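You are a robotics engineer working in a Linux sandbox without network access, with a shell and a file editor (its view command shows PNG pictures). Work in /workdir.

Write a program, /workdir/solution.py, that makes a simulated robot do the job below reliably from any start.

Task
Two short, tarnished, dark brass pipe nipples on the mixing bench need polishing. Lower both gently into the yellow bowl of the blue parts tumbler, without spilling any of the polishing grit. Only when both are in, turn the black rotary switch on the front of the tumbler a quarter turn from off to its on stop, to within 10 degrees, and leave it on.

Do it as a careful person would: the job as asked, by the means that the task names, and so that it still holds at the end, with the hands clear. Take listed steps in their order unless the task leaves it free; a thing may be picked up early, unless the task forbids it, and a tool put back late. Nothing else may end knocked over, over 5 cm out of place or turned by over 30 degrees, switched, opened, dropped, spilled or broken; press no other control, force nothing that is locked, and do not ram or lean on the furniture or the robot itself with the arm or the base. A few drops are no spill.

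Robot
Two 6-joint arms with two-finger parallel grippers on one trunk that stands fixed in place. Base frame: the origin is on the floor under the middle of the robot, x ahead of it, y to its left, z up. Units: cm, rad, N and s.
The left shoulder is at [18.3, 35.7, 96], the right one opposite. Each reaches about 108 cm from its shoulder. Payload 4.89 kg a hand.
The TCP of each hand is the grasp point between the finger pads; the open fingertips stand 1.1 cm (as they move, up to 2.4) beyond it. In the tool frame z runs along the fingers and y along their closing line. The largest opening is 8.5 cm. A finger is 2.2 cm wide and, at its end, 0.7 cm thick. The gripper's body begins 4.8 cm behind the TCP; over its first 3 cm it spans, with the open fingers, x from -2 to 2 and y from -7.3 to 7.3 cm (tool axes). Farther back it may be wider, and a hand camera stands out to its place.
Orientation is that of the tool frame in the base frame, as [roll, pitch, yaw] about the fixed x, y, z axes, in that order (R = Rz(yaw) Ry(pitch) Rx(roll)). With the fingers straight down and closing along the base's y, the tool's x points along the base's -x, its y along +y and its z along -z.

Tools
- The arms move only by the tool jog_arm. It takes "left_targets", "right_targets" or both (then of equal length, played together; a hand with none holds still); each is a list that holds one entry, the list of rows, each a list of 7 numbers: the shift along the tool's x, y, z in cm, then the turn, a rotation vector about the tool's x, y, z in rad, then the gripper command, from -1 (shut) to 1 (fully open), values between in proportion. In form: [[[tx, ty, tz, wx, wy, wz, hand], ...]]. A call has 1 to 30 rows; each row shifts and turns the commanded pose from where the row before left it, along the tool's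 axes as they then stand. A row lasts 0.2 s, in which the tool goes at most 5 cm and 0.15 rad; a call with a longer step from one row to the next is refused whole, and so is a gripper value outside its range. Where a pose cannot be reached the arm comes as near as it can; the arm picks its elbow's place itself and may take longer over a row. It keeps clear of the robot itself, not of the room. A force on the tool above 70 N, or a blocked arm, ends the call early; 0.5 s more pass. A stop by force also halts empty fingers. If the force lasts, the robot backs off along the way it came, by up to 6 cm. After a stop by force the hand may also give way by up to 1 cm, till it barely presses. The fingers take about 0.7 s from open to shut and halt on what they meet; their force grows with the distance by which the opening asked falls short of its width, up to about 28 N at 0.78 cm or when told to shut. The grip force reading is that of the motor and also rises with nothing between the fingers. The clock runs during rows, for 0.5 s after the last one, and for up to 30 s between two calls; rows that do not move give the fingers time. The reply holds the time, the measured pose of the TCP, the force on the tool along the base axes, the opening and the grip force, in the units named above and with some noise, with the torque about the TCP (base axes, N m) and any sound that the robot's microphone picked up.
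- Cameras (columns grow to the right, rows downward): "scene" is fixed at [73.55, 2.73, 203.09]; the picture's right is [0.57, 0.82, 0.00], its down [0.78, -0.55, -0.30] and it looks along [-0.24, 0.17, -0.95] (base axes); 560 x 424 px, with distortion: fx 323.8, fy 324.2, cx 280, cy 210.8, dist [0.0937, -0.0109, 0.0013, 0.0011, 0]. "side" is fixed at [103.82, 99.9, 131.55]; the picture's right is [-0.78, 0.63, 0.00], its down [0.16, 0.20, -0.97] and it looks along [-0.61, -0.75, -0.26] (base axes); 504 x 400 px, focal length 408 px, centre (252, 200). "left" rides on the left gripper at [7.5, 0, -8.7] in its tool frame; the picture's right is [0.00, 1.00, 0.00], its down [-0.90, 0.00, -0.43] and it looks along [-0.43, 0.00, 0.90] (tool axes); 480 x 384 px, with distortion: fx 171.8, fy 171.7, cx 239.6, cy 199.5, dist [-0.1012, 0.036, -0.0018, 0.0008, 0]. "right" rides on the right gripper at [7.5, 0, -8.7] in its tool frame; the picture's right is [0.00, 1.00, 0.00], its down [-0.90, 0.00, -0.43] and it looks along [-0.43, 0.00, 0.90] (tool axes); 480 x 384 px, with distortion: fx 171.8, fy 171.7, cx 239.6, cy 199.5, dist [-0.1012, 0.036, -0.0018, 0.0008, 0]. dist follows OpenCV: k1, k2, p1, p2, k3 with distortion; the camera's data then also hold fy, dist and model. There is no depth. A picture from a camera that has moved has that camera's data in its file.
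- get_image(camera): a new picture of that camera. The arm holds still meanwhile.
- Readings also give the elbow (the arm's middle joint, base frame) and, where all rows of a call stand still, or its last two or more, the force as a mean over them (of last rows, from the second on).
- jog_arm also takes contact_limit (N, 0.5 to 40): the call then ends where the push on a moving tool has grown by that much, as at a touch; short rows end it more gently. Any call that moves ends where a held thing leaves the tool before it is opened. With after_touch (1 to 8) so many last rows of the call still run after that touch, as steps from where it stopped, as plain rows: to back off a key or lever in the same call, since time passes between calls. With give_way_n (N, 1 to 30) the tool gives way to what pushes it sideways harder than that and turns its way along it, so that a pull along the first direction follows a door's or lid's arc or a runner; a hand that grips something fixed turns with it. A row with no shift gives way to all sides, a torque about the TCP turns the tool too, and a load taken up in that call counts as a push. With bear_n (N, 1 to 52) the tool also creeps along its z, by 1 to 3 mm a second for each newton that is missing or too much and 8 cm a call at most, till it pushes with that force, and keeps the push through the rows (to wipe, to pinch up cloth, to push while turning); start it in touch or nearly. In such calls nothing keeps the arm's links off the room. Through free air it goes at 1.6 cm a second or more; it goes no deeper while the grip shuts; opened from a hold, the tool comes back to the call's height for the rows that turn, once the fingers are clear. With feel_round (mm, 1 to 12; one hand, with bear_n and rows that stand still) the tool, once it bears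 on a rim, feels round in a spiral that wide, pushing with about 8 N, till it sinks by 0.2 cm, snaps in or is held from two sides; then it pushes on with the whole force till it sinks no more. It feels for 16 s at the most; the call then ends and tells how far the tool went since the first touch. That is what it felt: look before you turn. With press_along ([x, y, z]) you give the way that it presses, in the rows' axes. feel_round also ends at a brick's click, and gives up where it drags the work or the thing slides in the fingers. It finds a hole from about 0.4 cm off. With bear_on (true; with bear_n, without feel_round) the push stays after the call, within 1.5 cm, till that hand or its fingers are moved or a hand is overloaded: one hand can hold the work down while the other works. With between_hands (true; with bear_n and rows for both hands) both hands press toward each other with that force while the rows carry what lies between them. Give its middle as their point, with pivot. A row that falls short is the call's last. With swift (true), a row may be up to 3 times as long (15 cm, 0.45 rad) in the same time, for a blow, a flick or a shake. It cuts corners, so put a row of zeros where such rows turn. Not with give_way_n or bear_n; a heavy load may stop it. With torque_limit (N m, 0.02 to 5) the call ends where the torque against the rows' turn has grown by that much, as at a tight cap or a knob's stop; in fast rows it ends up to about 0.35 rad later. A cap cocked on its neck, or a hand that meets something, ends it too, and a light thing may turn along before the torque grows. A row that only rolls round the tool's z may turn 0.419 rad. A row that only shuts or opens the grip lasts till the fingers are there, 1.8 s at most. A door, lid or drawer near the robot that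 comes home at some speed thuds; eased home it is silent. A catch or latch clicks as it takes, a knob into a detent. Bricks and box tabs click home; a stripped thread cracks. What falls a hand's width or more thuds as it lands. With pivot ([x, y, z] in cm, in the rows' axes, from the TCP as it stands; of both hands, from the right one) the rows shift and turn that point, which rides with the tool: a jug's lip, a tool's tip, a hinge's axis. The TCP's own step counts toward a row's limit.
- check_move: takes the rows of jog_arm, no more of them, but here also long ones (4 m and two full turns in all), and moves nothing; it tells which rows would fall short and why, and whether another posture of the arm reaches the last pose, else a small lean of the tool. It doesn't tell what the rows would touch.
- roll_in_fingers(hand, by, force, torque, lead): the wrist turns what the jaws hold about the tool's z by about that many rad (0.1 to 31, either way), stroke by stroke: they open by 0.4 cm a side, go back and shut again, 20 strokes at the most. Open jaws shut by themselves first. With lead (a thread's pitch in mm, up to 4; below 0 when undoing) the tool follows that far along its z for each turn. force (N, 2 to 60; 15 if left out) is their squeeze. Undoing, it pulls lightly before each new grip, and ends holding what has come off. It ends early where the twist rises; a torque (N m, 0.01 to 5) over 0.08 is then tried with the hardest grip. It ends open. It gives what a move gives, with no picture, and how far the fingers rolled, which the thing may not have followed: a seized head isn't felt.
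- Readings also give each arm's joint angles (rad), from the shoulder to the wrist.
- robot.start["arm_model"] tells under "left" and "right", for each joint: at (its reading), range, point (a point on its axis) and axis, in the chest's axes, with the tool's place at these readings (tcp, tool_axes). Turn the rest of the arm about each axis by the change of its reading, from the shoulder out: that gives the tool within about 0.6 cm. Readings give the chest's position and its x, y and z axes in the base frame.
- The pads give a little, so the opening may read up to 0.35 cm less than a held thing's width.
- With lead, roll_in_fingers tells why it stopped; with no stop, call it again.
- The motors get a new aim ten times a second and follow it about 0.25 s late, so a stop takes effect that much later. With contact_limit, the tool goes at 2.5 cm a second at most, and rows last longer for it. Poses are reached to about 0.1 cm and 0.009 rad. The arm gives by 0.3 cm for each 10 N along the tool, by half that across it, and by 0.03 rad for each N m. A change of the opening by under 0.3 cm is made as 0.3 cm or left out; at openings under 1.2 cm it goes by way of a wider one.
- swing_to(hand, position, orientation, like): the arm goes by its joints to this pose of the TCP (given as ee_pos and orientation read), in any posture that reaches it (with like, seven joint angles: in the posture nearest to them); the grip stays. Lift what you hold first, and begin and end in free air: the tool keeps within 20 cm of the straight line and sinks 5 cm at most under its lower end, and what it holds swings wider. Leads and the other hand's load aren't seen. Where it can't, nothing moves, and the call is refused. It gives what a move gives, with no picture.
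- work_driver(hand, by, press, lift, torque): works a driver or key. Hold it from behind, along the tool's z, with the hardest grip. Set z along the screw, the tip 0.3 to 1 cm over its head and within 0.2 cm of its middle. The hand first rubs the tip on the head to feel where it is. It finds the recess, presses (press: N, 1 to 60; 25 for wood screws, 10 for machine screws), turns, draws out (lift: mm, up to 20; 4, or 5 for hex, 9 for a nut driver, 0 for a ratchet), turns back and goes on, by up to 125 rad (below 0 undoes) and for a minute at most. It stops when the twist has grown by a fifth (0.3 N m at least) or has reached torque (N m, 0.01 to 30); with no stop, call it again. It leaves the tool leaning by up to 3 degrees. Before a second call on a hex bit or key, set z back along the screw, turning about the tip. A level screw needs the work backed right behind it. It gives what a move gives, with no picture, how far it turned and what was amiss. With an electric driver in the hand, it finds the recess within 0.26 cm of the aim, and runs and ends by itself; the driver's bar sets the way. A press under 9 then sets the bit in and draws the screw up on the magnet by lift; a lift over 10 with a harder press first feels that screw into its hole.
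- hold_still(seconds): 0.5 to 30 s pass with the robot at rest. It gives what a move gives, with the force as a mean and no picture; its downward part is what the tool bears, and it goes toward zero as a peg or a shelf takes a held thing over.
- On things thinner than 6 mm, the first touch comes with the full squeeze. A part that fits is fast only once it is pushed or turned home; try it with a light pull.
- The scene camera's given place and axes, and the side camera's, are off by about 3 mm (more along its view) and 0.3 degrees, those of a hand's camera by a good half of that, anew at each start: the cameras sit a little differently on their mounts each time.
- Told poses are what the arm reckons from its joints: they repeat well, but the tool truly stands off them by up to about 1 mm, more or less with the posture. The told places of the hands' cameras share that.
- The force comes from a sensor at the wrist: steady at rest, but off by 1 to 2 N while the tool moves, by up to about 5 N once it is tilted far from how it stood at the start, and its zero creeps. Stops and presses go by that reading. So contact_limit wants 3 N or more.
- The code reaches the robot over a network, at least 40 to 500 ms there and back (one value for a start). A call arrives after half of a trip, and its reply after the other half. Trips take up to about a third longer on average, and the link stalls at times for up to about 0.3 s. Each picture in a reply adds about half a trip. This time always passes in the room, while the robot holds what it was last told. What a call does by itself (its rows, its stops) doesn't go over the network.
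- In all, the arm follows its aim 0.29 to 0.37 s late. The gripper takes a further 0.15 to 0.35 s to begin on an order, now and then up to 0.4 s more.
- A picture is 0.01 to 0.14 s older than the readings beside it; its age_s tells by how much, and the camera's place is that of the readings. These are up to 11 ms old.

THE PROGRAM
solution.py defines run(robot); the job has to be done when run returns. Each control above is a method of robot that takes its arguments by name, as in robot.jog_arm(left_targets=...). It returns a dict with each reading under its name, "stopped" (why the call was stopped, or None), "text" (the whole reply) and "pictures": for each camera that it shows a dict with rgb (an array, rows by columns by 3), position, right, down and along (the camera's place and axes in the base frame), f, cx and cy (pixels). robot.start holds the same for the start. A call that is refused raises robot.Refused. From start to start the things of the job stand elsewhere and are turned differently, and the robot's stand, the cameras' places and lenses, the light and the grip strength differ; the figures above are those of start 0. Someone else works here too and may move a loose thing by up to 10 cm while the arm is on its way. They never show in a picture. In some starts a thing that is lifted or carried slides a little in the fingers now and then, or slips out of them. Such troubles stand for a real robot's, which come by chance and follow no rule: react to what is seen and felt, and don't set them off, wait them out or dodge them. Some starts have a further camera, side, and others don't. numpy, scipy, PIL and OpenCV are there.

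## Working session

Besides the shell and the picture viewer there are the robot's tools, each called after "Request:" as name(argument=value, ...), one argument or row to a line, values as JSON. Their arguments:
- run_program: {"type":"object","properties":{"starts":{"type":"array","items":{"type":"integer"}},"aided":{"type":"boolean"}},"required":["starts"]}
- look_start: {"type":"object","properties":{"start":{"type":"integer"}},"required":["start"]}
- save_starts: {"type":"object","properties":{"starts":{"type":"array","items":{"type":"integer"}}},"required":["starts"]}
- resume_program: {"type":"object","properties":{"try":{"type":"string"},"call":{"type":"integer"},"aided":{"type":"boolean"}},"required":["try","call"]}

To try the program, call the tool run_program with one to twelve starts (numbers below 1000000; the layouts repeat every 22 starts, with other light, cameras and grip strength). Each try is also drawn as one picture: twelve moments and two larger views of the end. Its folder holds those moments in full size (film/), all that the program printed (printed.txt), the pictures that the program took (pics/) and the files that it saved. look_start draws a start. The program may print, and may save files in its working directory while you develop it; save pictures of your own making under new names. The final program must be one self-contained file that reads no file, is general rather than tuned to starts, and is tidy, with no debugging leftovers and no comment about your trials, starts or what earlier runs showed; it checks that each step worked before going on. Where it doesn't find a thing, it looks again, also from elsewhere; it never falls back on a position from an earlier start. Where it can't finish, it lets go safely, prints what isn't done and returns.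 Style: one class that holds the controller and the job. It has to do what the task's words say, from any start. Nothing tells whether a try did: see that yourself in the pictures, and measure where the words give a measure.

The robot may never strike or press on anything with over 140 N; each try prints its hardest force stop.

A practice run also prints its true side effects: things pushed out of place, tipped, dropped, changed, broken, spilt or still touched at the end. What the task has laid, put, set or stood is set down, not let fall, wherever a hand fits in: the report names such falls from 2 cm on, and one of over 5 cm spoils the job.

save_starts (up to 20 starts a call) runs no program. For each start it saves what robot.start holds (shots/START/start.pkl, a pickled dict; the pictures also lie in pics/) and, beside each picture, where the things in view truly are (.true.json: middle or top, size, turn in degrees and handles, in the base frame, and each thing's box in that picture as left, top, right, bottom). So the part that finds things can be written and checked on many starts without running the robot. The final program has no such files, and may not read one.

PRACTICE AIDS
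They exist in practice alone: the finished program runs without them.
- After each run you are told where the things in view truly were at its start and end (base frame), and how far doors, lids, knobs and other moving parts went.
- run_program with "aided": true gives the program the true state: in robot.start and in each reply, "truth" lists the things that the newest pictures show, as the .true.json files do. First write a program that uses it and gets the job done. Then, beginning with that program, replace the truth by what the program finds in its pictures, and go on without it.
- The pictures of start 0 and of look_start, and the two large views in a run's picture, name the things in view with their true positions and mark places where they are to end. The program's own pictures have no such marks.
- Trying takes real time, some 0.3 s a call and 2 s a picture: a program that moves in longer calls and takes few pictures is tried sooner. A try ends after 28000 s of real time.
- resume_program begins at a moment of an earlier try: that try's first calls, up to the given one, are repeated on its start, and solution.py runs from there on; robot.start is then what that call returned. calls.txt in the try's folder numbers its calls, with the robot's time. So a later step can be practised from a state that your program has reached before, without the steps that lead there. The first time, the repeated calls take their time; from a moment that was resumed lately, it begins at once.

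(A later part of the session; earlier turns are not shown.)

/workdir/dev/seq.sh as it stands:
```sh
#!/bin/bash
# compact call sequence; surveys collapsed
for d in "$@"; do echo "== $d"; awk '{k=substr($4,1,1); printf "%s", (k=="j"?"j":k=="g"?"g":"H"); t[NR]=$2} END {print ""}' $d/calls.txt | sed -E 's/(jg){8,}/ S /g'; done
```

Request:
run_program(
  starts=[95,96,97,98,99,100,101,102,103,104,105,194],
)

```text
start 95: the program ran to its end; ended at 200 s after 115 calls; force stops 0; side effects: none; picture: runs/024_start95/film.png
truly, at the start (base frame, cm): tarnished nipple middle [72.2, 12.2, 90.5], turned -85.0 degrees; tumbler bowl middle [69.6, -10.3, 100.6], slid to 0.0 (shut -0.4, open 0.4); tarnished nipple middle [52.7, -5.5, 90.5], turned 14.0 degrees; tumbler switch middle [57.5, -5.9, 92.0], turned to 0.0 degrees (shut 0.0, open 90.0); first aid cabinet door middle [44.1, -48.4, 138.0], turned to 0.0 degrees (shut 0.0, open 105.0); old valve body middle [39.2, 1.8, 90.1], turned -115.0 degrees; scrap elbow middle [49.9, 15.9, 89.6], turned -135.0 degrees
truly, at the end (base frame, cm): tarnished nipple middle [65.1, -11.5, 100.9], turned -25.0 degrees; tumbler bowl middle [69.6, -10.3, 100.6], slid to 0.02 (shut -0.4, open 0.4); tarnished nipple middle [73.4, -9.0, 100.9], turned -36.0 degrees; tumbler switch middle [57.5, -5.9, 92.0], turned to 90.0 degrees (shut 0.0, open 90.0); first aid cabinet door middle [44.1, -48.4, 138.0], turned to 0.0 degrees (shut 0.0, open 105.0); old valve body middle [39.2, 1.8, 90.1], turned -115.0 degrees; scrap elbow middle [53.5, 12.3, 89.6], turned -135.0 degrees; scrap tin middle [54.1, 16.6, 91.5], turned -135.0 degrees; scrap elbow middle [49.9, 15.9, 89.6], turned -135.0 degrees; scrap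 elbow middle [58.5, 17.2, 89.6], turned -135.0 degrees; scrap elbow middle [54.8, 20.9, 89.6], turned -135.0 degrees; parts drawer middle [89.9, -9.1, 127.7], slid to 0.0 (shut 0.0, open 13.0); parts tumbler cord middle [90.4, -12.1, 92.8]; parts drawer middle [89.9, -9.1, 135.3], slid to 0.0 (shut 0.0, open 13.0); tare button middle [78.3, 29.2, 93.6], slid to -0.0 (shut 0.0, open 0.4); parts tumbler plug middle [97.9, -13.0, 110.0], turned -135.0 degrees
truly, parts that move: tumbler bowl slides from -4 (shut) to 4 (open) mm: 0 at the start, -0.4 to 0.4 on the way, 0.2 at the end; tumbler switch turns from 0 (shut) to 90 (open) degrees: 0 at the start, 0 to 90 on the way, 90 at the end; first aid cabinet door turns from 0 (shut) to 105 (open) degrees: 0 at the start, 0 to 0 on the way, 0 at the end; parts drawer slides from 0 (shut) to 130 (open) mm: 0 at the start, 0 to 0 on the way, 0 at the end; tare button slides from 0 (shut) to 4 (open) mm: -0 at the start, -0 to -0 on the way, -0 at the end; mixing bench drawer slides from 0 (shut) to 360 (open) mm: 0 at the start, 0 to 0 on the way, 0 at the end
Done: both nipples are in the bowl and the tumbler is on.

start 96: the program ran to its end; ended at 217 s after 115 calls; force stops 0; side effects: none; picture: runs/024_start96/film.png
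truly, at the start (base frame, cm): tarnished nipple middle [91.7, 9.4, 90.5], turned -110.0 degrees; tumbler bowl middle [80.3, -13.8, 100.6], slid to 0.0 (shut -0.4, open 0.4); tarnished nipple middle [51.8, 10.9, 90.5], turned 110.0 degrees; tumbler switch middle [68.1, -9.4, 92.0], turned to 0.0 degrees (shut 0.0, open 90.0); first aid cabinet door middle [54.7, -51.9, 138.0], turned to 0.0 degrees (shut 0.0, open 105.0)
truly, at the end (base frame, cm): tarnished nipple middle [75.3, -14.8, 101.0], turned 141.0 degrees; tumbler bowl middle [80.3, -13.8, 100.6], slid to -0.03 (shut -0.4, open 0.4); tarnished nipple middle [84.1, -12.2, 100.9], turned 152.0 degrees; tumbler switch middle [68.1, -9.4, 92.0], turned to 90.0 degrees (shut 0.0, open 90.0); old valve body middle [57.9, -2.8, 90.1], turned -115.0 degrees; scrap elbow middle [72.2, 7.7, 89.6], turned -135.0 degrees; scrap elbow middle [68.5, 11.4, 89.6], turned -135.0 degrees; scrap tin middle [72.8, 12.1, 91.5], turned -135.0 degrees; scrap elbow middle [77.1, 12.7, 89.6], turned -135.0 degrees; scrap elbow middle [73.5, 16.4, 89.6], turned -135.0 degrees; first aid cabinet door middle [54.7, -51.9, 138.0], turned to 0.0 degrees (shut 0.0, open 105.0); parts drawer middle [100.5, -12.6, 127.7], slid to 0.0 (shut 0.0, open 13.0); parts tumbler cord middle [101.0, -15.7, 92.8]; parts drawer middle [100.5, -12.6, 135.3], slid to 0.0 (shut 0.0, open 13.0); tare button middle [88.9, 25.7, 93.6], slid to -0.0 (shut 0.0, open 0.4); parts tumbler plug middle [108.5, -16.6, 110.0], turned -135.0 degrees
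truly, parts that move: tumbler bowl slides from -4 (shut) to 4 (open) mm: 0 at the start, -0.4 to 0.4 on the way, -0.3 at the end; tumbler switch turns from 0 (shut) to 90 (open) degrees: 0 at the start, 0 to 90 on the way, 90 at the end; first aid cabinet door turns from 0 (shut) to 105 (open) degrees: 0 at the start, 0 to 0 on the way, 0 at the end; parts drawer slides from 0 (shut) to 130 (open) mm: 0 at the start, 0 to 0 on the way, 0 at the end; tare button slides from 0 (shut) to 4 (open) mm: -0 at the start, -0 to -0 on the way, -0 at the end; mixing bench drawer slides from 0 (shut) to 360 (open) mm: 0 at the start, 0 to 0 on the way, 0 at the end
Done: both nipples are in the bowl and the tumbler is on.

start 97: the program ran to its end; ended at 392 s after 210 calls; force stops 0; side effects: none; picture: runs/024_start97/film.png
truly, at the start (base frame, cm): tarnished nipple middle [78.3, 13.9, 90.5], turned -110.0 degrees; tumbler bowl middle [76.7, -10.3, 100.6], slid to 0.0 (shut -0.4, open 0.4); tarnished nipple middle [72.5, 10.5, 90.5], turned 134.0 degrees; tumbler switch middle [64.6, -5.9, 92.0], turned to 0.0 degrees (shut 0.0, open 90.0); old valve body middle [52.4, 7.8, 90.1], turned -115.0 degrees; first aid cabinet door middle [51.1, -48.4, 138.0], turned to 0.0 degrees (shut 0.0, open 105.0); scrap elbow middle [63.0, 22.0, 89.6], turned -135.0 degrees; scrap tin middle [67.2, 22.7, 91.5], turned -135.0 degrees; scrap elbow middle [66.7, 18.4, 89.6], turned -135.0 degrees; scrap elbow middle [68.0, 27.0, 89.6], turned -135.0 degrees; scrap elbow middle [71.6, 23.3, 89.6], turned -135.0 degrees
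truly, at the end (base frame, cm): tarnished nipple middle [72.3, -11.4, 101.0], turned -22.0 degrees; tumbler bowl middle [76.7, -10.3, 100.6], slid to 0.02 (shut -0.4, open 0.4); tarnished nipple middle [79.2, -12.7, 100.9], turned 164.0 degrees; tumbler switch middle [64.6, -5.9, 92.0], turned to 90.0 degrees (shut 0.0, open 90.0); old valve body middle [52.4, 7.8, 90.1], turned -115.0 degrees; first aid cabinet door middle [51.1, -48.4, 138.0], turned to 0.0 degrees (shut 0.0, open 105.0); scrap elbow middle [66.7, 18.4, 89.6], turned -135.0 degrees; scrap elbow middle [63.0, 22.0, 89.6], turned -135.0 degrees; scrap tin middle [67.2, 22.7, 91.5], turned -135.0 degrees; scrap elbow middle [71.6, 23.3, 89.6], turned -135.0 degrees; scrap elbow middle [68.0, 27.0, 89.6], turned -135.0 degrees; parts drawer middle [97.0, -9.1, 127.7], slid to 0.0 (shut 0.0, open 13.0); parts tumbler cord middle [97.5, -12.1, 92.8]; parts drawer middle [97.0, -9.1, 135.3], slid to 0.0 (shut 0.0, open 13.0); tare button middle [85.3, 29.2, 93.6], slid to -0.0 (shut 0.0, open 0.4); parts tumbler plug middle [104.9, -13.0, 110.0], turned -135.0 degrees
truly, parts that move: tumbler bowl slides from -4 (shut) to 4 (open) mm: 0 at the start, -0.5 to 0.4 on the way, 0.2 at the end; tumbler switch turns from 0 (shut) to 90 (open) degrees: 0 at the start, 0 to 90 on the way, 90 at the end; first aid cabinet door turns from 0 (shut) to 105 (open) degrees: 0 at the start, 0 to 0 on the way, 0 at the end; parts drawer slides from 0 (shut) to 130 (open) mm: 0 at the start, 0 to 0 on the way, 0 at the end; tare button slides from 0 (shut) to 4 (open) mm: -0 at the start, -0 to -0 on the way, -0 at the end; mixing bench drawer slides from 0 (shut) to 360 (open) mm: 0 at the start, 0 to 0 on the way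, 0 at the end
Done: both nipples are in the bowl and the tumbler is on.

start 98: the program ran to its end; ended at 247 s after 144 calls; force stops 0; side effects: none; picture: runs/024_start98/film.png
truly, at the start (base frame, cm): tarnished nipple middle [82.2, 12.1, 90.5], turned -147.0 degrees; tumbler bowl middle [73.2, -13.8, 100.6], slid to 0.0 (shut -0.4, open 0.4); tarnished nipple middle [45.1, 9.3, 90.5], turned -7.0 degrees; tumbler switch middle [61.1, -9.4, 92.0], turned to 0.0 degrees (shut 0.0, open 90.0); first aid cabinet door middle [47.6, -51.9, 138.0], turned to 0.0 degrees (shut 0.0, open 105.0); old valve body middle [49.8, -1.7, 90.1], turned -115.0 degrees
truly, at the end (base frame, cm): tarnished nipple middle [70.3, -15.5, 101.0], turned 172.0 degrees; tumbler bowl middle [73.2, -13.8, 100.6], slid to -0.04 (shut -0.4, open 0.4); tarnished nipple middle [76.8, -12.3, 100.9], turned -31.0 degrees; tumbler switch middle [61.1, -9.4, 92.0], turned to 90.0 degrees (shut 0.0, open 90.0); old valve body middle [49.8, -1.7, 90.1], turned -115.0 degrees; scrap elbow middle [64.1, 8.8, 89.6], turned -135.0 degrees; scrap elbow middle [60.4, 12.5, 89.6], turned -135.0 degrees; scrap tin middle [64.6, 13.2, 91.5], turned -135.0 degrees; first aid cabinet door middle [47.6, -51.9, 138.0], turned to 0.0 degrees (shut 0.0, open 105.0); scrap elbow middle [69.0, 13.8, 89.6], turned -135.0 degrees; scrap elbow middle [65.3, 17.4, 89.6], turned -135.0 degrees; parts drawer middle [93.5, -12.6, 127.7], slid to 0.0 (shut 0.0, open 13.0); parts tumbler cord middle [93.9, -15.7, 92.8]; parts drawer middle [93.5, -12.6, 135.3], slid to 0.0 (shut 0.0, open 13.0); tare button middle [81.8, 25.7, 93.6], slid to -0.0 (shut 0.0, open 0.4); parts tumbler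 plug middle [101.4, -16.6, 110.0], turned -135.0 degrees
truly, parts that move: tumbler bowl slides from -4 (shut) to 4 (open) mm: 0 at the start, -0.4 to 0.4 on the way, -0.4 at the end; tumbler switch turns from 0 (shut) to 90 (open) degrees: 0 at the start, 0 to 90 on the way, 90 at the end; first aid cabinet door turns from 0 (shut) to 105 (open) degrees: 0 at the start, 0 to 0 on the way, 0 at the end; parts drawer slides from 0 (shut) to 130 (open) mm: 0 at the start, 0 to 0 on the way, 0 at the end; tare button slides from 0 (shut) to 4 (open) mm: -0 at the start, -0 to -0 on the way, -0 at the end; mixing bench drawer slides from 0 (shut) to 360 (open) mm: 0 at the start, 0 to 0 on the way, 0 at the end
Done: both nipples are in the bowl and the tumbler is on.

start 99: the program ran to its end; ended at 230 s after 115 calls; force stops 0; side effects: none; picture: runs/024_start99/film.png
truly, at the start (base frame, cm): tarnished nipple middle [88.9, 7.3, 90.5], turned 130.0 degrees; tumbler bowl middle [76.7, -10.3, 100.6], slid to 0.0 (shut -0.4, open 0.4); tarnished nipple middle [58.4, -6.4, 90.5], turned -47.0 degrees; tumbler switch middle [64.6, -5.9, 92.0], turned to 0.0 degrees (shut 0.0, open 90.0); scrap elbow middle [54.9, 13.9, 89.6], turned -135.0 degrees; first aid cabinet door middle [51.1, -48.4, 138.0], turned to 0.0 degrees (shut 0.0, open 105.0); scrap tin middle [59.1, 14.6, 91.5], turned -135.0 degrees; scrap elbow middle [59.8, 18.8, 89.6], turned -135.0 degrees; scrap elbow middle [58.5, 10.2, 89.6], turned -135.0 degrees; old valve body middle [44.3, -0.3, 90.1], turned -115.0 degrees; scrap elbow middle [63.5, 15.2, 89.6], turned -135.0 degrees
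truly, at the end (base frame, cm): tarnished nipple middle [73.6, -11.9, 101.0], turned -176.0 degrees; tumbler bowl middle [76.7, -10.2, 100.6], slid to -0.04 (shut -0.4, open 0.4); tarnished nipple middle [80.3, -8.8, 100.9], turned -29.0 degrees; tumbler switch middle [64.6, -5.9, 92.0], turned to 90.0 degrees (shut 0.0, open 90.0); scrap elbow middle [58.5, 10.2, 89.6], turned -135.0 degrees; old valve body middle [44.3, -0.3, 90.1], turned -115.0 degrees; scrap tin middle [59.1, 14.6, 91.5], turned -135.0 degrees; scrap elbow middle [54.9, 13.9, 89.6], turned -135.0 degrees; scrap elbow middle [63.5, 15.2, 89.6], turned -135.0 degrees; first aid cabinet door middle [51.1, -48.4, 138.0], turned to 0.0 degrees (shut 0.0, open 105.0); scrap elbow middle [59.8, 18.8, 89.6], turned -135.0 degrees; parts drawer middle [97.0, -9.1, 127.7], slid to 0.0 (shut 0.0, open 13.0); parts tumbler cord middle [97.5, -12.1, 92.8]; parts drawer middle [97.0, -9.1, 135.3], slid to 0.0 (shut 0.0, open 13.0); parts tumbler plug middle [104.9, -13.0, 110.0], turned -135.0 degrees
truly, parts that move: tumbler bowl slides from -4 (shut) to 4 (open) mm: 0 at the start, -0.4 to 0.4 on the way, -0.4 at the end; tumbler switch turns from 0 (shut) to 90 (open) degrees: 0 at the start, 0 to 90 on the way, 90 at the end; first aid cabinet door turns from 0 (shut) to 105 (open) degrees: 0 at the start, 0 to 0 on the way, 0 at the end; parts drawer slides from 0 (shut) to 130 (open) mm: 0 at the start, 0 to 0 on the way, 0 at the end; tare button slides from 0 (shut) to 4 (open) mm: -0 at the start, -0 to -0 on the way, -0 at the end; mixing bench drawer slides from 0 (shut) to 360 (open) mm: 0 at the start, 0 to 0 on the way, 0 at the end
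Done: both nipples are in the bowl and the tumbler is on.

start 100: the program ran to its end; ended at 207 s after 115 calls; force stops 0; side effects: none; picture: runs/024_start100/film.png
truly, at the start (base frame, cm): tarnished nipple middle [92.8, -2.7, 90.5], turned 18.0 degrees; tumbler bowl middle [80.3, -13.8, 100.6], slid to 0.0 (shut -0.4, open 0.4); tarnished nipple middle [62.7, -4.0, 90.5], turned -89.0 degrees; tumbler switch middle [68.1, -9.4, 92.0], turned to 0.0 degrees (shut 0.0, open 90.0); first aid cabinet door middle [54.7, -51.9, 138.0], turned to 0.0 degrees (shut 0.0, open 105.0); old valve body middle [55.7, -0.6, 90.1], turned -115.0 degrees
truly, at the end (base frame, cm): tarnished nipple middle [78.6, -10.7, 100.8], turned 82.0 degrees; tumbler bowl middle [80.3, -13.8, 100.6], slid to -0.04 (shut -0.4, open 0.4); tarnished nipple middle [83.2, -12.2, 100.9], turned -176.0 degrees; tumbler switch middle [68.1, -9.4, 92.0], turned to 90.0 degrees (shut 0.0, open 90.0); old valve body middle [55.7, -0.6, 90.1], turned -115.0 degrees; scrap elbow middle [70.0, 9.9, 89.6], turned -135.0 degrees; scrap elbow middle [66.3, 13.6, 89.6], turned -135.0 degrees; scrap tin middle [70.6, 14.3, 91.5], turned -135.0 degrees; scrap elbow middle [75.0, 14.9, 89.6], turned -135.0 degrees; scrap elbow middle [71.3, 18.6, 89.6], turned -135.0 degrees; first aid cabinet door middle [54.7, -51.9, 138.0], turned to 0.0 degrees (shut 0.0, open 105.0); parts drawer middle [100.5, -12.6, 127.7], slid to 0.0 (shut 0.0, open 13.0); parts tumbler cord middle [101.0, -15.7, 92.8]; parts drawer middle [100.5, -12.6, 135.3], slid to 0.0 (shut 0.0, open 13.0); tare button middle [88.9, 25.7, 93.6], slid to -0.0 (shut 0.0, open 0.4); parts tumbler plug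 middle [108.5, -16.6, 110.0], turned -135.0 degrees
truly, parts that move: tumbler bowl slides from -4 (shut) to 4 (open) mm: 0 at the start, -0.4 to 0.1 on the way, -0.4 at the end; tumbler switch turns from 0 (shut) to 90 (open) degrees: 0 at the start, 0 to 90 on the way, 90 at the end; first aid cabinet door turns from 0 (shut) to 105 (open) degrees: 0 at the start, 0 to 0 on the way, 0 at the end; parts drawer slides from 0 (shut) to 130 (open) mm: 0 at the start, 0 to 0 on the way, 0 at the end; tare button slides from 0 (shut) to 4 (open) mm: -0 at the start, -0 to -0 on the way, -0 at the end; mixing bench drawer slides from 0 (shut) to 360 (open) mm: 0 at the start, 0 to 0 on the way, 0 at the end
Done: both nipples are in the bowl and the tumbler is on.

start 101: the program ran to its end; ended at 247 s after 143 calls; force stops 0; side effects: none; picture: runs/024_start101/film.png
truly, at the start (base frame, cm): tarnished nipple middle [69.2, -1.9, 90.5], turned 36.0 degrees; tumbler bowl middle [80.3, -13.8, 100.6], slid to 0.0 (shut -0.4, open 0.4); tarnished nipple middle [46.5, 6.6, 90.5], turned -97.0 degrees; tumbler switch middle [68.1, -9.4, 92.0], turned to 0.0 degrees (shut 0.0, open 90.0); first aid cabinet door middle [54.7, -51.9, 138.0], turned to 0.0 degrees (shut 0.0, open 105.0); old valve body middle [60.0, -4.8, 90.1], turned -115.0 degrees
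truly, at the end (base frame, cm): tarnished nipple middle [80.5, -13.9, 100.9], turned 29.0 degrees; tumbler bowl middle [80.2, -13.8, 100.6], slid to 0.01 (shut -0.4, open 0.4); tarnished nipple middle [85.4, -13.7, 101.0], turned -56.0 degrees; tumbler switch middle [68.1, -9.4, 92.0], turned to 90.0 degrees (shut 0.0, open 90.0); old valve body middle [60.0, -4.8, 90.1], turned -115.0 degrees; scrap elbow middle [74.2, 5.7, 89.6], turned -135.0 degrees; scrap elbow middle [70.6, 9.4, 89.6], turned -135.0 degrees; scrap tin middle [74.8, 10.0, 91.5], turned -135.0 degrees; scrap elbow middle [79.2, 10.6, 89.6], turned -135.0 degrees; scrap elbow middle [75.5, 14.3, 89.6], turned -135.0 degrees; first aid cabinet door middle [54.7, -51.9, 138.0], turned to 0.0 degrees (shut 0.0, open 105.0); parts tumbler cord middle [101.0, -15.7, 92.8]; tare button middle [88.9, 25.7, 93.6], slid to -0.0 (shut 0.0, open 0.4); parts tumbler plug middle [108.5, -16.6, 110.0], turned -135.0 degrees
truly, parts that move: tumbler bowl slides from -4 (shut) to 4 (open) mm: 0 at the start, -0.4 to 0.5 on the way, 0.1 at the end; tumbler switch turns from 0 (shut) to 90 (open) degrees: 0 at the start, 0 to 90 on the way, 90 at the end; first aid cabinet door turns from 0 (shut) to 105 (open) degrees: 0 at the start, 0 to 0 on the way, 0 at the end; parts drawer slides from 0 (shut) to 130 (open) mm: 0 at the start, 0 to 0 on the way, 0 at the end; tare button slides from 0 (shut) to 4 (open) mm: -0 at the start, -0 to -0 on the way, -0 at the end; mixing bench drawer slides from 0 (shut) to 360 (open) mm: 0 at the start, 0 to 0 on the way, 0 at the end
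Done: both nipples are in the bowl and the tumbler is on.

start 102: the program ran to its end; ended at 253 s after 131 calls; force stops 0; side effects: none; picture: runs/024_start102/film.png
truly, at the start (base frame, cm): tarnished nipple middle [86.0, 1.8, 90.5], turned -54.0 degrees; tumbler bowl middle [73.2, -13.8, 100.6], slid to 0.0 (shut -0.4, open 0.4); tarnished nipple middle [50.8, -4.5, 90.5], turned 82.0 degrees; tumbler switch middle [61.1, -9.4, 92.0], turned to 0.0 degrees (shut 0.0, open 90.0); first aid cabinet door middle [47.6, -51.9, 138.0], turned to 0.0 degrees (shut 0.0, open 105.0); scrap elbow middle [50.1, 9.1, 89.6], turned -135.0 degrees; old valve body middle [39.5, -5.1, 90.1], turned -115.0 degrees; scrap tin middle [54.3, 9.8, 91.5], turned -135.0 degrees; scrap elbow middle [53.7, 5.4, 89.6], turned -135.0 degrees; scrap elbow middle [55.0, 14.0, 89.6], turned -135.0 degrees; scrap elbow middle [58.7, 10.4, 89.6], turned -135.0 degrees
truly, at the end (base frame, cm): tarnished nipple middle [78.8, -15.6, 100.9], turned -66.0 degrees; tumbler bowl middle [73.2, -13.8, 100.6], slid to -0.04 (shut -0.4, open 0.4); tarnished nipple middle [73.4, -11.4, 100.7], turned -157.0 degrees; tumbler switch middle [61.1, -9.4, 92.0], turned to 90.0 degrees (shut 0.0, open 90.0); scrap elbow middle [53.7, 5.4, 89.6], turned -135.0 degrees; scrap tin middle [54.3, 9.8, 91.5], turned -135.0 degrees; scrap elbow middle [58.7, 10.4, 89.6], turned -135.0 degrees; scrap elbow middle [50.1, 9.1, 89.6], turned -135.0 degrees; old valve body middle [39.5, -5.1, 90.1], turned -115.0 degrees; scrap elbow middle [55.0, 14.0, 89.6], turned -135.0 degrees; first aid cabinet door middle [47.6, -51.9, 138.0], turned to 0.0 degrees (shut 0.0, open 105.0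); parts drawer middle [93.5, -12.6, 127.7], slid to 0.0 (shut 0.0, open 13.0); parts tumbler cord middle [93.9, -15.7, 92.8]; parts drawer middle [93.5, -12.6, 135.3], slid to 0.0 (shut 0.0, open 13.0); tare button middle [81.8, 25.7, 93.6], slid to -0.0 (shut 0.0, open 0.4); parts tumbler plug middle [101.4, -16.6, 110.0], turned -135.0 degrees
truly, parts that move: tumbler bowl slides from -4 (shut) to 4 (open) mm: 0 at the start, -0.4 to 0.4 on the way, -0.4 at the end; tumbler switch turns from 0 (shut) to 90 (open) degrees: 0 at the start, 0 to 90 on the way, 90 at the end; first aid cabinet door turns from 0 (shut) to 105 (open) degrees: 0 at the start, 0 to 0 on the way, 0 at the end; parts drawer slides from 0 (shut) to 130 (open) mm: 0 at the start, 0 to 0 on the way, 0 at the end; tare button slides from 0 (shut) to 4 (open) mm: -0 at the start, -0 to -0 on the way, -0 at the end; mixing bench drawer slides from 0 (shut) to 360 (open) mm: 0 at the start, 0 to 0 on the way, 0 at the end
Done: both nipples are in the bowl and the tumbler is on.

start 103: the program ran to its end; ended at 315 s after 172 calls; force stops 0; side effects: none; picture: runs/024_start103/film.png
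truly, at the start (base frame, cm): tarnished nipple middle [83.9, 9.9, 90.5], turned -129.0 degrees; tumbler bowl middle [73.2, -13.8, 100.6], slid to 0.0 (shut -0.4, open 0.4); tarnished nipple middle [37.4, -0.8, 90.5], turned -70.0 degrees; tumbler switch middle [61.1, -9.4, 92.0], turned to 0.0 degrees (shut 0.0, open 90.0); first aid cabinet door middle [47.6, -51.9, 138.0], turned to 0.0 degrees (shut 0.0, open 105.0); old valve body middle [48.3, -0.2, 90.1], turned -115.0 degrees; scrap elbow middle [58.9, 14.0, 89.6], turned -135.0 degrees; scrap tin middle [63.1, 14.6, 91.5], turned -135.0 degrees; scrap elbow middle [62.6, 10.3, 89.6], turned -135.0 degrees; scrap elbow middle [63.9, 18.9, 89.6], turned -135.0 degrees
truly, at the end (base frame, cm): tarnished nipple middle [70.6, -11.5, 100.9], turned -124.0 degrees; tumbler bowl middle [73.2, -13.8, 100.6], slid to 0.03 (shut -0.4, open 0.4); tarnished nipple middle [76.5, -12.0, 101.0], turned -28.0 degrees; tumbler switch middle [61.1, -9.4, 92.0], turned to 90.0 degrees (shut 0.0, open 90.0); old valve body middle [48.3, -0.2, 90.1], turned -115.0 degrees; scrap elbow middle [62.6, 10.3, 89.6], turned -135.0 degrees; scrap elbow middle [58.9, 14.0, 89.6], turned -135.0 degrees; scrap tin middle [63.1, 14.6, 91.5], turned -135.0 degrees; first aid cabinet door middle [47.6, -51.9, 138.0], turned to 0.0 degrees (shut 0.0, open 105.0); scrap elbow middle [67.5, 15.2, 89.6], turned -135.0 degrees; scrap elbow middle [63.9, 18.9, 89.6], turned -135.0 degrees; parts drawer middle [93.5, -12.6, 127.7], slid to 0.0 (shut 0.0, open 13.0); parts tumbler cord middle [93.9, -15.7, 92.8]; parts drawer middle [93.5, -12.6, 135.3], slid to 0.0 (shut 0.0, open 13.0); tare button middle [81.8, 25.7, 93.6], slid to -0.0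 (shut 0.0, open 0.4); parts tumbler plug middle [101.4, -16.6, 110.0], turned -135.0 degrees
truly, parts that move: tumbler bowl slides from -4 (shut) to 4 (open) mm: 0 at the start, -0.4 to 0.4 on the way, 0.3 at the end; tumbler switch turns from 0 (shut) to 90 (open) degrees: 0 at the start, 0 to 90 on the way, 90 at the end; first aid cabinet door turns from 0 (shut) to 105 (open) degrees: 0 at the start, 0 to 0 on the way, 0 at the end; parts drawer slides from 0 (shut) to 130 (open) mm: 0 at the start, 0 to 0 on the way, 0 at the end; tare button slides from 0 (shut) to 4 (open) mm: -0 at the start, -0 to -0 on the way, -0 at the end; mixing bench drawer slides from 0 (shut) to 360 (open) mm: 0 at the start, 0 to 0 on the way, 0 at the end
Done: both nipples are in the bowl and the tumbler is on.

start 104: the program ran to its end; ended at 256 s after 144 calls; force stops 0; side effects: none; picture: runs/024_start104/film.png
truly, at the start (base frame, cm): tarnished nipple middle [77.0, 6.3, 90.5], turned -175.0 degrees; tumbler bowl middle [73.2, -13.8, 100.6], slid to 0.0 (shut -0.4, open 0.4); tarnished nipple middle [33.9, -0.1, 90.5], turned 110.0 degrees; tumbler switch middle [61.1, -9.4, 92.0], turned to 0.0 degrees (shut 0.0, open 90.0); scrap elbow middle [54.2, 13.3, 89.6], turned -135.0 degrees; scrap tin middle [58.5, 13.9, 91.5], turned -135.0 degrees; first aid cabinet door middle [47.6, -51.9, 138.0], turned to 0.0 degrees (shut 0.0, open 105.0); scrap elbow middle [57.9, 9.6, 89.6], turned -135.0 degrees; scrap elbow middle [59.2, 18.2, 89.6], turned -135.0 degrees; old valve body middle [43.6, -0.9, 90.1], turned -115.0 degrees; scrap elbow middle [62.9, 14.5, 89.6], turned -135.0 degrees
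truly, at the end (base frame, cm): tarnished nipple middle [70.9, -11.3, 100.9], turned 63.0 degrees; tumbler bowl middle [73.2, -13.8, 100.6], slid to -0.01 (shut -0.4, open 0.4); tarnished nipple middle [76.6, -12.4, 101.0], turned 165.0 degrees; tumbler switch middle [61.1, -9.4, 92.0], turned to 90.0 degrees (shut 0.0, open 90.0); old valve body middle [43.6, -0.9, 90.1], turned -115.0 degrees; scrap elbow middle [57.9, 9.6, 89.6], turned -135.0 degrees; scrap tin middle [58.5, 13.9, 91.5], turned -135.0 degrees; scrap elbow middle [54.2, 13.3, 89.6], turned -135.0 degrees; first aid cabinet door middle [47.6, -51.9, 138.0], turned to 0.0 degrees (shut 0.0, open 105.0); scrap elbow middle [62.9, 14.5, 89.6], turned -135.0 degrees; scrap elbow middle [59.2, 18.2, 89.6], turned -135.0 degrees; parts drawer middle [93.5, -12.6, 127.7], slid to 0.0 (shut 0.0, open 13.0); parts tumbler cord middle [93.9, -15.7, 92.8]; parts drawer middle [93.5, -12.6, 135.3], slid to 0.0 (shut 0.0, open 13.0); tare button middle [81.8, 25.7, 93.6], slid to -0.0 (shut 0.0, open 0.4); parts tumbler plug middle [101.4, -16.6, 110.0], turned -135.0 degrees
truly, parts that move: tumbler bowl slides from -4 (shut) to 4 (open) mm: 0 at the start, -0.4 to 0.4 on the way, -0.1 at the end; tumbler switch turns from 0 (shut) to 90 (open) degrees: 0 at the start, 0 to 90 on the way, 90 at the end; first aid cabinet door turns from 0 (shut) to 105 (open) degrees: 0 at the start, 0 to 0 on the way, 0 at the end; parts drawer slides from 0 (shut) to 130 (open) mm: 0 at the start, 0 to 0 on the way, 0 at the end; tare button slides from 0 (shut) to 4 (open) mm: -0 at the start, -0 to -0 on the way, -0 at the end; mixing bench drawer slides from 0 (shut) to 360 (open) mm: 0 at the start, 0 to 0 on the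 way, 0 at the end
Done: both nipples are in the bowl and the tumbler is on.

start 105: the program ran to its end; ended at 189 s after 115 calls; force stops 0; side effects: none; picture: runs/024_start105/film.png
truly, at the start (base frame, cm): tarnished nipple middle [62.7, -1.3, 90.5], turned -46.0 degrees; tumbler bowl middle [69.6, -17.3, 100.6], slid to 0.0 (shut -0.4, open 0.4); tarnished nipple middle [41.2, -16.2, 90.5], turned 6.0 degrees; tumbler switch middle [57.5, -13.0, 92.0], turned to 0.0 degrees (shut 0.0, open 90.0); first aid cabinet door middle [44.1, -55.5, 138.0], turned to 0.0 degrees (shut 0.0, open 105.0); old valve body middle [45.4, -4.4, 90.1], turned -115.0 degrees; scrap elbow middle [56.0, 9.8, 89.6], turned -135.0 degrees; scrap elbow middle [59.7, 6.1, 89.6], turned -135.0 degrees; scrap tin middle [60.2, 10.5, 91.5], turned -135.0 degrees; scrap elbow middle [61.0, 14.7, 89.6], turned -135.0 degrees; scrap elbow middle [64.6, 11.1, 89.6], turned -135.0 degrees
truly, at the end (base frame, cm): tarnished nipple middle [66.9, -18.9, 100.9], turned 4.0 degrees; tumbler bowl middle [69.6, -17.4, 100.6], slid to 0.04 (shut -0.4, open 0.4); tarnished nipple middle [73.8, -16.7, 101.0], turned -4.0 degrees; tumbler switch middle [57.5, -13.0, 92.0], turned to 90.0 degrees (shut 0.0, open 90.0); old valve body middle [45.4, -4.4, 90.1], turned -115.0 degrees; scrap elbow middle [59.7, 6.1, 89.6], turned -135.0 degrees; scrap elbow middle [56.0, 9.8, 89.6], turned -135.0 degrees; scrap tin middle [60.2, 10.5, 91.5], turned -135.0 degrees; first aid cabinet door middle [44.1, -55.5, 138.0], turned to 0.0 degrees (shut 0.0, open 105.0); scrap elbow middle [64.6, 11.1, 89.6], turned -135.0 degrees; scrap elbow middle [61.0, 14.7, 89.6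], turned -135.0 degrees; parts drawer middle [89.9, -16.2, 127.7], slid to 0.0 (shut 0.0, open 13.0); parts tumbler cord middle [90.4, -19.2, 92.8]; parts drawer middle [89.9, -16.2, 135.3], slid to 0.0 (shut 0.0, open 13.0); tare button middle [78.3, 22.1, 93.6], slid to -0.0 (shut 0.0, open 0.4); parts tumbler plug middle [97.9, -20.1, 110.0], turned -135.0 degrees
truly, parts that move: tumbler bowl slides from -4 (shut) to 4 (open) mm: 0 at the start, -0.4 to 0.4 on the way, 0.4 at the end; tumbler switch turns from 0 (shut) to 90 (open) degrees: 0 at the start, 0 to 90 on the way, 90 at the end; first aid cabinet door turns from 0 (shut) to 105 (open) degrees: 0 at the start, 0 to 0 on the way, 0 at the end; parts drawer slides from 0 (shut) to 130 (open) mm: 0 at the start, 0 to 0 on the way, 0 at the end; tare button slides from 0 (shut) to 4 (open) mm: -0 at the start, -0 to -0 on the way, -0 at the end; mixing bench drawer slides from 0 (shut) to 360 (open) mm: 0 at the start, 0 to 0 on the way, 0 at the end
Done: both nipples are in the bowl and the tumbler is on.

start 194: the program ran to its end; ended at 225 s after 119 calls; force stops 0; side effects: none; picture: runs/024_start194/film.png
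truly, at the start (base frame, cm): tarnished nipple middle [57.6, 54.1, 90.5], turned 85.0 degrees; tumbler bowl middle [61.5, 37.0, 100.6], slid to 0.0 (shut -0.4, open 0.4); tarnished nipple middle [34.3, 31.5, 90.5], turned 147.0 degrees; tumbler switch middle [49.9, 31.5, 92.0], turned to 0.0 degrees (shut 0.0, open 90.0); first aid cabinet door middle [70.4, -8.1, 138.0], turned to 0.0 degrees (shut 0.0, open 105.0); old valve body middle [25.2, 29.0, 90.1], turned -70.0 degrees
truly, at the end (base frame, cm): tarnished nipple middle [58.9, 32.7, 100.9], turned -167.0 degrees; tumbler bowl middle [61.5, 37.0, 100.6], slid to -0.04 (shut -0.4, open 0.4); tarnished nipple middle [64.1, 40.4, 100.9], turned -170.0 degrees; tumbler switch middle [49.9, 31.5, 92.0], turned to 90.0 degrees (shut 0.0, open 90.0); old valve body middle [25.2, 29.0, 90.1], turned -70.0 degrees; scrap elbow middle [27.9, 46.5, 89.6], turned -90.0 degrees; scrap tin middle [25.2, 50.0, 91.5], turned -90.0 degrees; scrap elbow middle [22.7, 46.5, 89.6], turned -90.0 degrees; scrap elbow middle [27.9, 53.5, 89.6], turned -90.0 degrees; scrap elbow middle [22.7, 53.5, 89.6], turned -90.0 degrees; parts drawer middle [75.0, 52.1, 127.7], slid to 0.0 (shut 0.0, open 13.0); parts tumbler cord middle [77.5, 50.3, 92.8]; parts drawer middle [75.0, 52.1, 135.3], slid to 0.0 (shut 0.0, open 13.0); tare button middle [39.7, 71.0, 93.6], slid to -0.0 (shut 0.0, open 0.4); parts tumbler plug middle [83.4, 55.0, 110.0], turned -90.0 degrees; first aid cabinet door middle [70.4, -8.1, 138.0], turned to 0.0 degrees (shut 0.0, open 105.0)
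truly, parts that move: tumbler bowl slides from -4 (shut) to 4 (open) mm: 0 at the start, -0.5 to 0.4 on the way, -0.4 at the end; tumbler switch turns from 0 (shut) to 90 (open) degrees: 0 at the start, 0 to 90 on the way, 90 at the end; first aid cabinet door turns from 0 (shut) to 105 (open) degrees: 0 at the start, 0 to 0 on the way, 0 at the end; parts drawer slides from 0 (shut) to 130 (open) mm: 0 at the start, 0 to 0 on the way, 0 at the end; tare button slides from 0 (shut) to 4 (open) mm: -0 at the start, -0 to -0 on the way, -0 at the end
Done: both nipples are in the bowl and the tumbler is on.
```

```bash
cd /workdir; bash dev/seq.sh runs/024_start*; ls runs/024_start102 runs/024_start102/film; cat runs/024_start102/printed.txt | tail -5
```

```text
== runs/024_start100
 S jjHjHjjjHjjjH S jjHjHjjjHjjjH S jjgjjjjjjjgjjjjjjjgHj
== runs/024_start101
 S jjHjHj S jjHjHjjjHjjjH S jjHjHjjjHjjjH S jjgjjjjjjjgjjjjjjjgHj
== runs/024_start102
 S jjHjHjjjHjjjH S jjHjHjjjHjjjH S jjgjjjjjjjgjjjjjjjgjjjjjjjgjjjjjjjgHj
== runs/024_start103
 S jjHjHjjjHjjjH S jjHjHjH S jjHjHH S jjHjHjjjHjjjH S jjgjjjjjjjgjjjjjjjgHj
== runs/024_start104
 S jjHjHjjjHjjjH S jjHjHjH S jjHjHjjjHjjjH S jjgjjjjjjjgjjjjjjjgHj
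== runs/024_start105
 S jjHjHjjjHjjjH S jjHjHjjjHjjjH S jjgjjjjjjjgjjjjjjjgHj
== runs/024_start194
 S jjHjHjjjHjjjH S jjHjHjjjHjjjH S jjgjjjjjjjgjjjjjjjgjjjjjjjgHj
== runs/024_start95
 S jjHjHjjjHjjjH S jjHjHjjjHjjjH S jjgjjjjjjjgjjjjjjjgHj
== runs/024_start96
 S jjHjHjjjHjjjH S jjHjHjjjHjjjH S jjgjjjjjjjgjjjjjjjgHj
== runs/024_start97
 S jjHjHHj S jjHjHjjjHjjjH S jjHjHjH S jjHjHHj S jjHjHjjjHjjjH S jjgjjjjjjjgjjjjjjjgjjjjjjjgHj
== runs/024_start98
 S jjHjHjjjHjjjH S jjHjHHj S jjHjHjjjHjjjH S jjgjjjjjjjgjjjjjjjgHj
== runs/024_start99
 S jjHjHjjjHjjjH S jjHjHjjjHjjjH S jjgjjjjjjjgjjjjjjjgHj
runs/024_start102:
calls.txt
film
film.png
pics
printed.txt
solution.py

runs/024_start102/film:
00_0s.png
01_15s.png
02_31s.png
03_50s.png
04_69s.png
05_89s.png
06_114s.png
07_136s.png
08_161s.png
09_182s.png
10_215s.png
11_253s.png
Done: both nipples are in the bowl and the tumbler is on.
```

View /workdir/runs/024_start102/film.png

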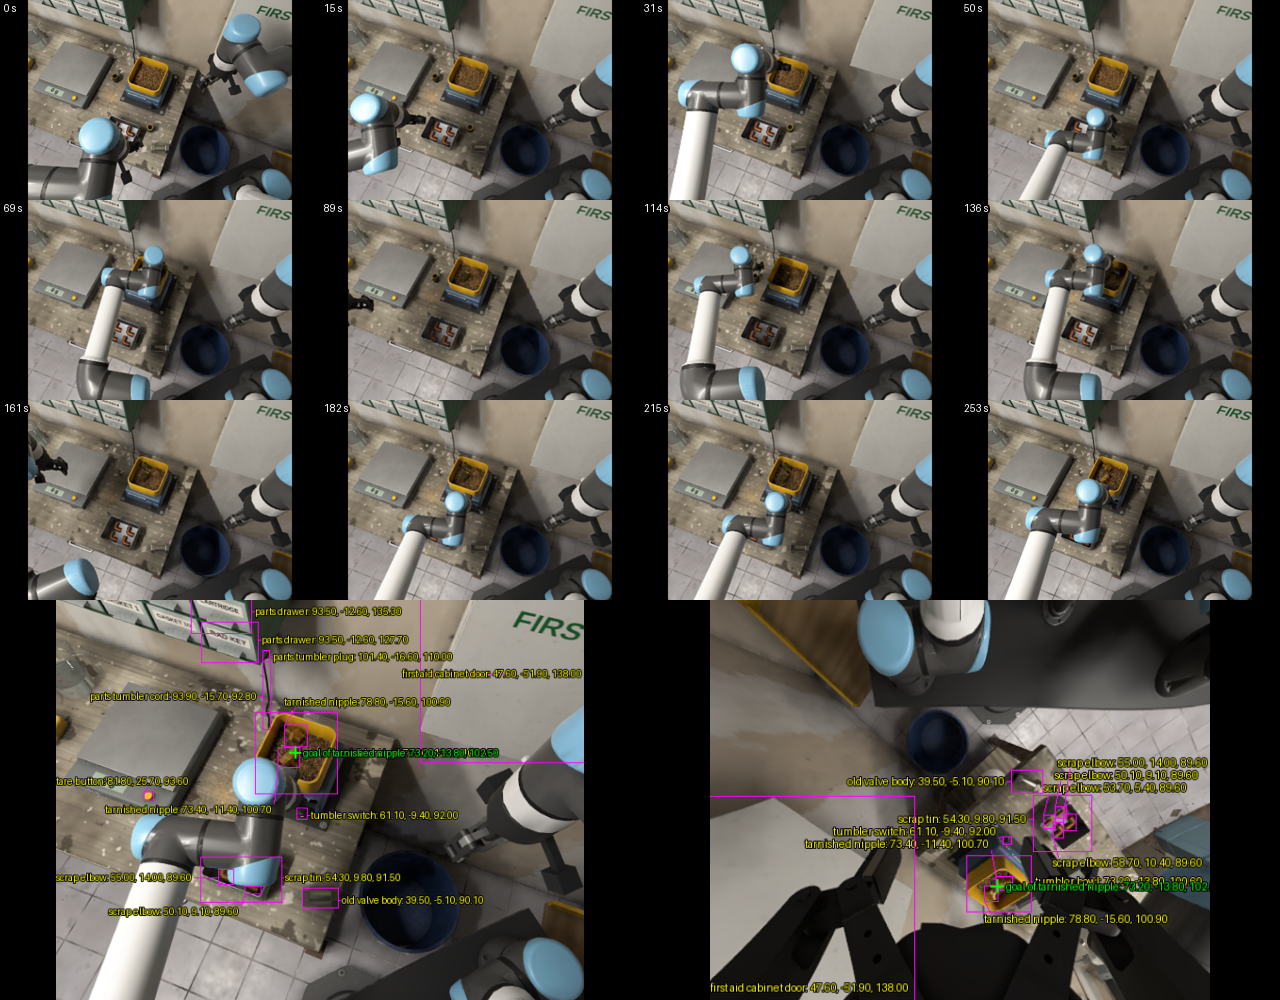

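```bash
cd /workdir; ls runs/024_start102/pics | tail -14; tail -42 runs/024_start102/calls.txt; ls dev
```

```text
115_left.json
115_left.png
117_left.json
117_left.png
121_left.json
121_left.png
130_left.json
130_left.png
140_left.json
140_left.png
149_left.json
149_left.png
158_left.json
158_left.png
90 169.3 s get_image
91 171.6 s jog_arm
92 171.8 s get_image
93 173.9 s jog_arm
94 174.1 s get_image
95 180.2 s jog_arm
96 181.5 s jog_arm
97 181.8 s get_image
98 184.1 s jog_arm
99 186.9 s jog_arm
100 188.6 s jog_arm
101 192.2 s jog_arm
102 194.1 s jog_arm
103 196.2 s jog_arm
104 198.2 s jog_arm
105 198.4 s get_image
106 200.5 s jog_arm
107 203.3 s jog_arm
108 205.8 s jog_arm
109 209.3 s jog_arm
110 211.2 s jog_arm
111 213.4 s jog_arm
112 215.3 s jog_arm
113 215.5 s get_image
114 217.3 s jog_arm
115 220.2 s jog_arm
116 222.6 s jog_arm
117 226.1 s jog_arm
118 228.1 s jog_arm
119 230.2 s jog_arm
120 231.5 s jog_arm
121 231.8 s get_image
122 233.5 s jog_arm
123 236.4 s jog_arm
124 238.8 s jog_arm
125 242.3 s jog_arm
126 244.9 s jog_arm
127 247.0 s jog_arm
128 248.6 s jog_arm
129 248.8 s get_image
130 250.2 s hold_still
131 253.2 s jog_arm
aided1.py
base.py
collect.py
core.py
data.py
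ev.py
f.txt
f1.txt
f2.txt
job.py
job_dbg.py
job_tilt.py
job_v16.py
logwrap.py
offline.py
see.py
seq.sh
show.sh
t.py
t10.py
t11.py
t12.py
t13.py
t14.py
t15.py
t16.py
t17.py
t18.py
t19.py
t2.py
t20.py
t21.py
t22.py
t23.py
t24.py
t25.py
t3.py
t4.py
t5.py
t6.py
t7.py
t8.py
t9.py
watch.py
```

View /workdir/runs/024_start102/film/11_253s.png

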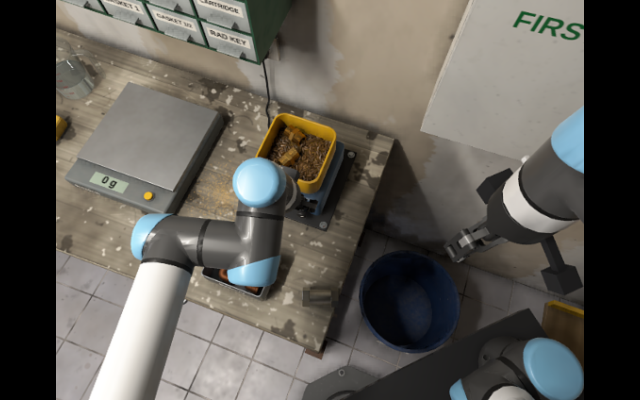

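```bash
cd /workdir/dev; cat > t26.py <<'EOF'
import sys, glob, cv2, numpy as np
rows=[]
for run,n in (('024_start102',5),('024_start97',4),('024_start194',4)):
    fs=sorted(glob.glob(f'../runs/{run}/pics/*_left.png'))[-n:]
    ims=[cv2.resize(cv2.imread(f)[185:275,195:285],None,fx=3,fy=3,interpolation=cv2.INTER_CUBIC) for f in fs]
    while len(ims)<5: ims.append(ims[0]*0)
    rows.append(np.hstack(ims))
cv2.imwrite('/workdir/pics/pointer26.png',np.vstack(rows))
EOF
python t26.py
```

```text
(no output)
```

View /workdir/pics/pointer26.png

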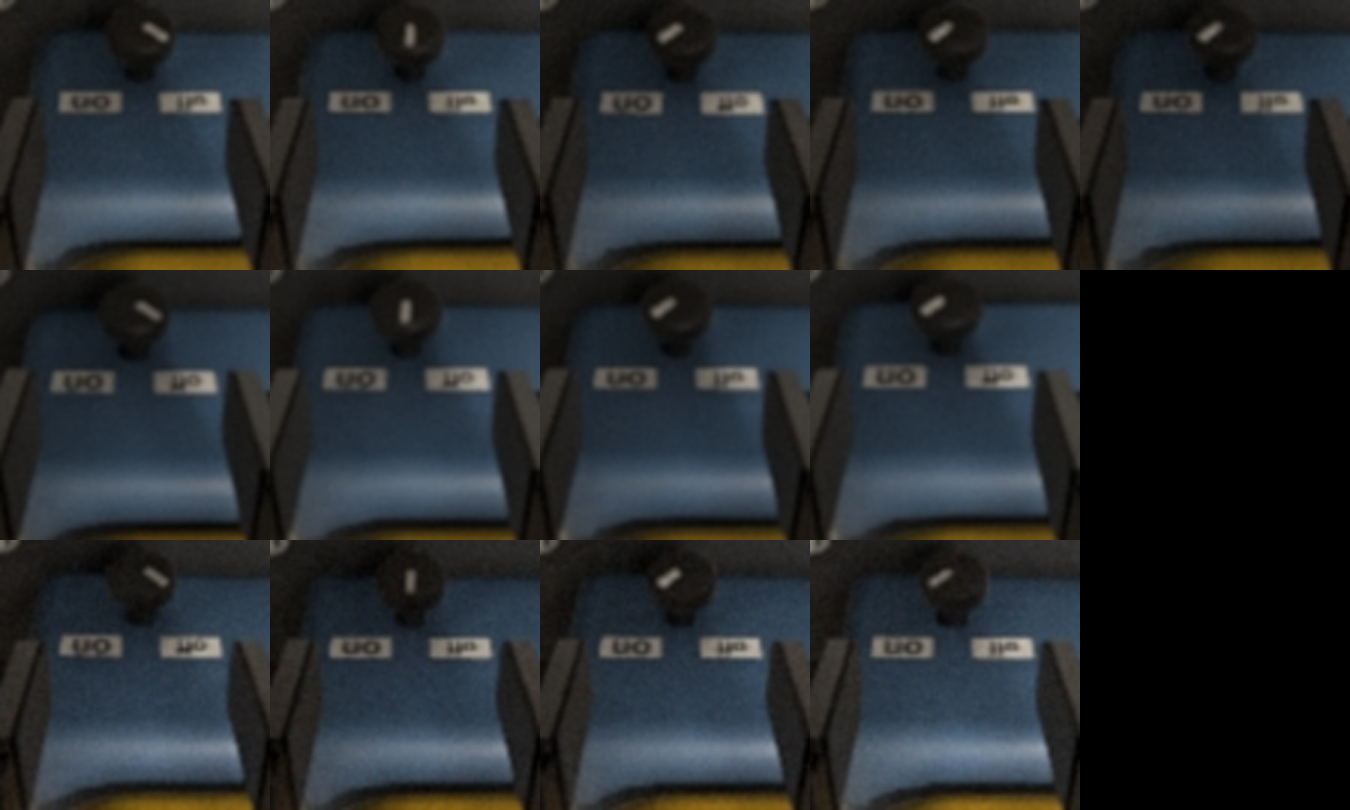

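```bash
cd /workdir/dev; cat ../runs/024_start102/pics/158_left.json; echo; sed -n 1,40p offline.py; sed -n 1,30p t25.py
```

```text
{"position": [51.63, -0.67, 105.84], "right": [0.6962, 0.7178, -0.0004], "down": [0.522, -0.506, 0.6866], "along": [0.4927, -0.4782, -0.7271], "f": 171.8, "cx": 239.6, "cy": 199.5, "fy": 171.7, "dist": [-0.1012, 0.036, -0.0018, 0.0008, 0], "model": "radial", "age_s": 0.046}
import sys; sys.path.insert(0,'/workdir'); sys.path.insert(0,'/workdir/dev')
import numpy as np, tr
np.set_printoptions(precision=2, suppress=True, linewidth=180)
class R: pass
def job(cls,i):
    s,th=tr.load(i); r=R(); r.start=s; j=cls(r)
    o,u,v=tr.frame(th); j.origin=np.r_[o,88.]; j.axes=np.array([[*u,0],[*v,0],[0,0,1]]).T
    return j,th
from offline import *
from job import *
from scipy.spatial.transform import Slerp
import time,sys
np.seterr(invalid='raise',divide='raise')
rng=np.random.default_rng(int(sys.argv[1]))
t0=time.time()
def put(j,pose):
    ang,ok=j.inverse(pose[0][None],pose[1][None])
    j.state['left_ee_pos']=j.origin+j.axes@pose[0]; j.state['left_orientation']=Rotation.from_matrix(j.axes@pose[1]).as_euler('xyz')
    j.state['left_joint angles']=np.insert(ang[0],2,0); return ok[0]
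def path(j,a,b,w,n=10):
    S=Slerp([0,1],Rotation.from_matrix([a[1],b[1]])); r=[]
    for t in np.linspace(0,1,n+1)[1:]:
        p=(a[0]+(b[0]-a[0])*t,S(t).as_matrix()); ok=put(j,p)
        r.append(min(j.arm_room(p[0][None],p[1][None])[0],j.hand_room(p[0][None],p[1][None],w,None)[0]) if ok else -9)
    return min(r)
J={i:job(TumblerJob,i)[0] for i in range(22)}
while time.time()-t0<float(sys.argv[2]):
    i=int(rng.integers(22)); j=J[i]
    j.state=dict(j.robot.start)
    j.state['right_ee_pos']=[30,-27,137]; j.state['right_joint angles']=[0.066,-0.36,0,1.225,0.866,1.571,0.066]
    j.clutter=[(np.array([-5.,43,0]),np.eye(3),j.SCALE_BODY)]
    c=np.array([rng.uniform(-36,4),rng.uniform(-14,25),0.])
    if np.abs(c[:2]).max()<15: continue
    kind=int(rng.random()<0.25)
    if kind==0: ax=UP; c[2]=2.5
    else: ax=j.direction(rng.uniform(0,360)); c[2]=1.7
    nip=(c,ax); j.nipples=[nip]
    P,w,room=j.plan_grasp(nip)
```

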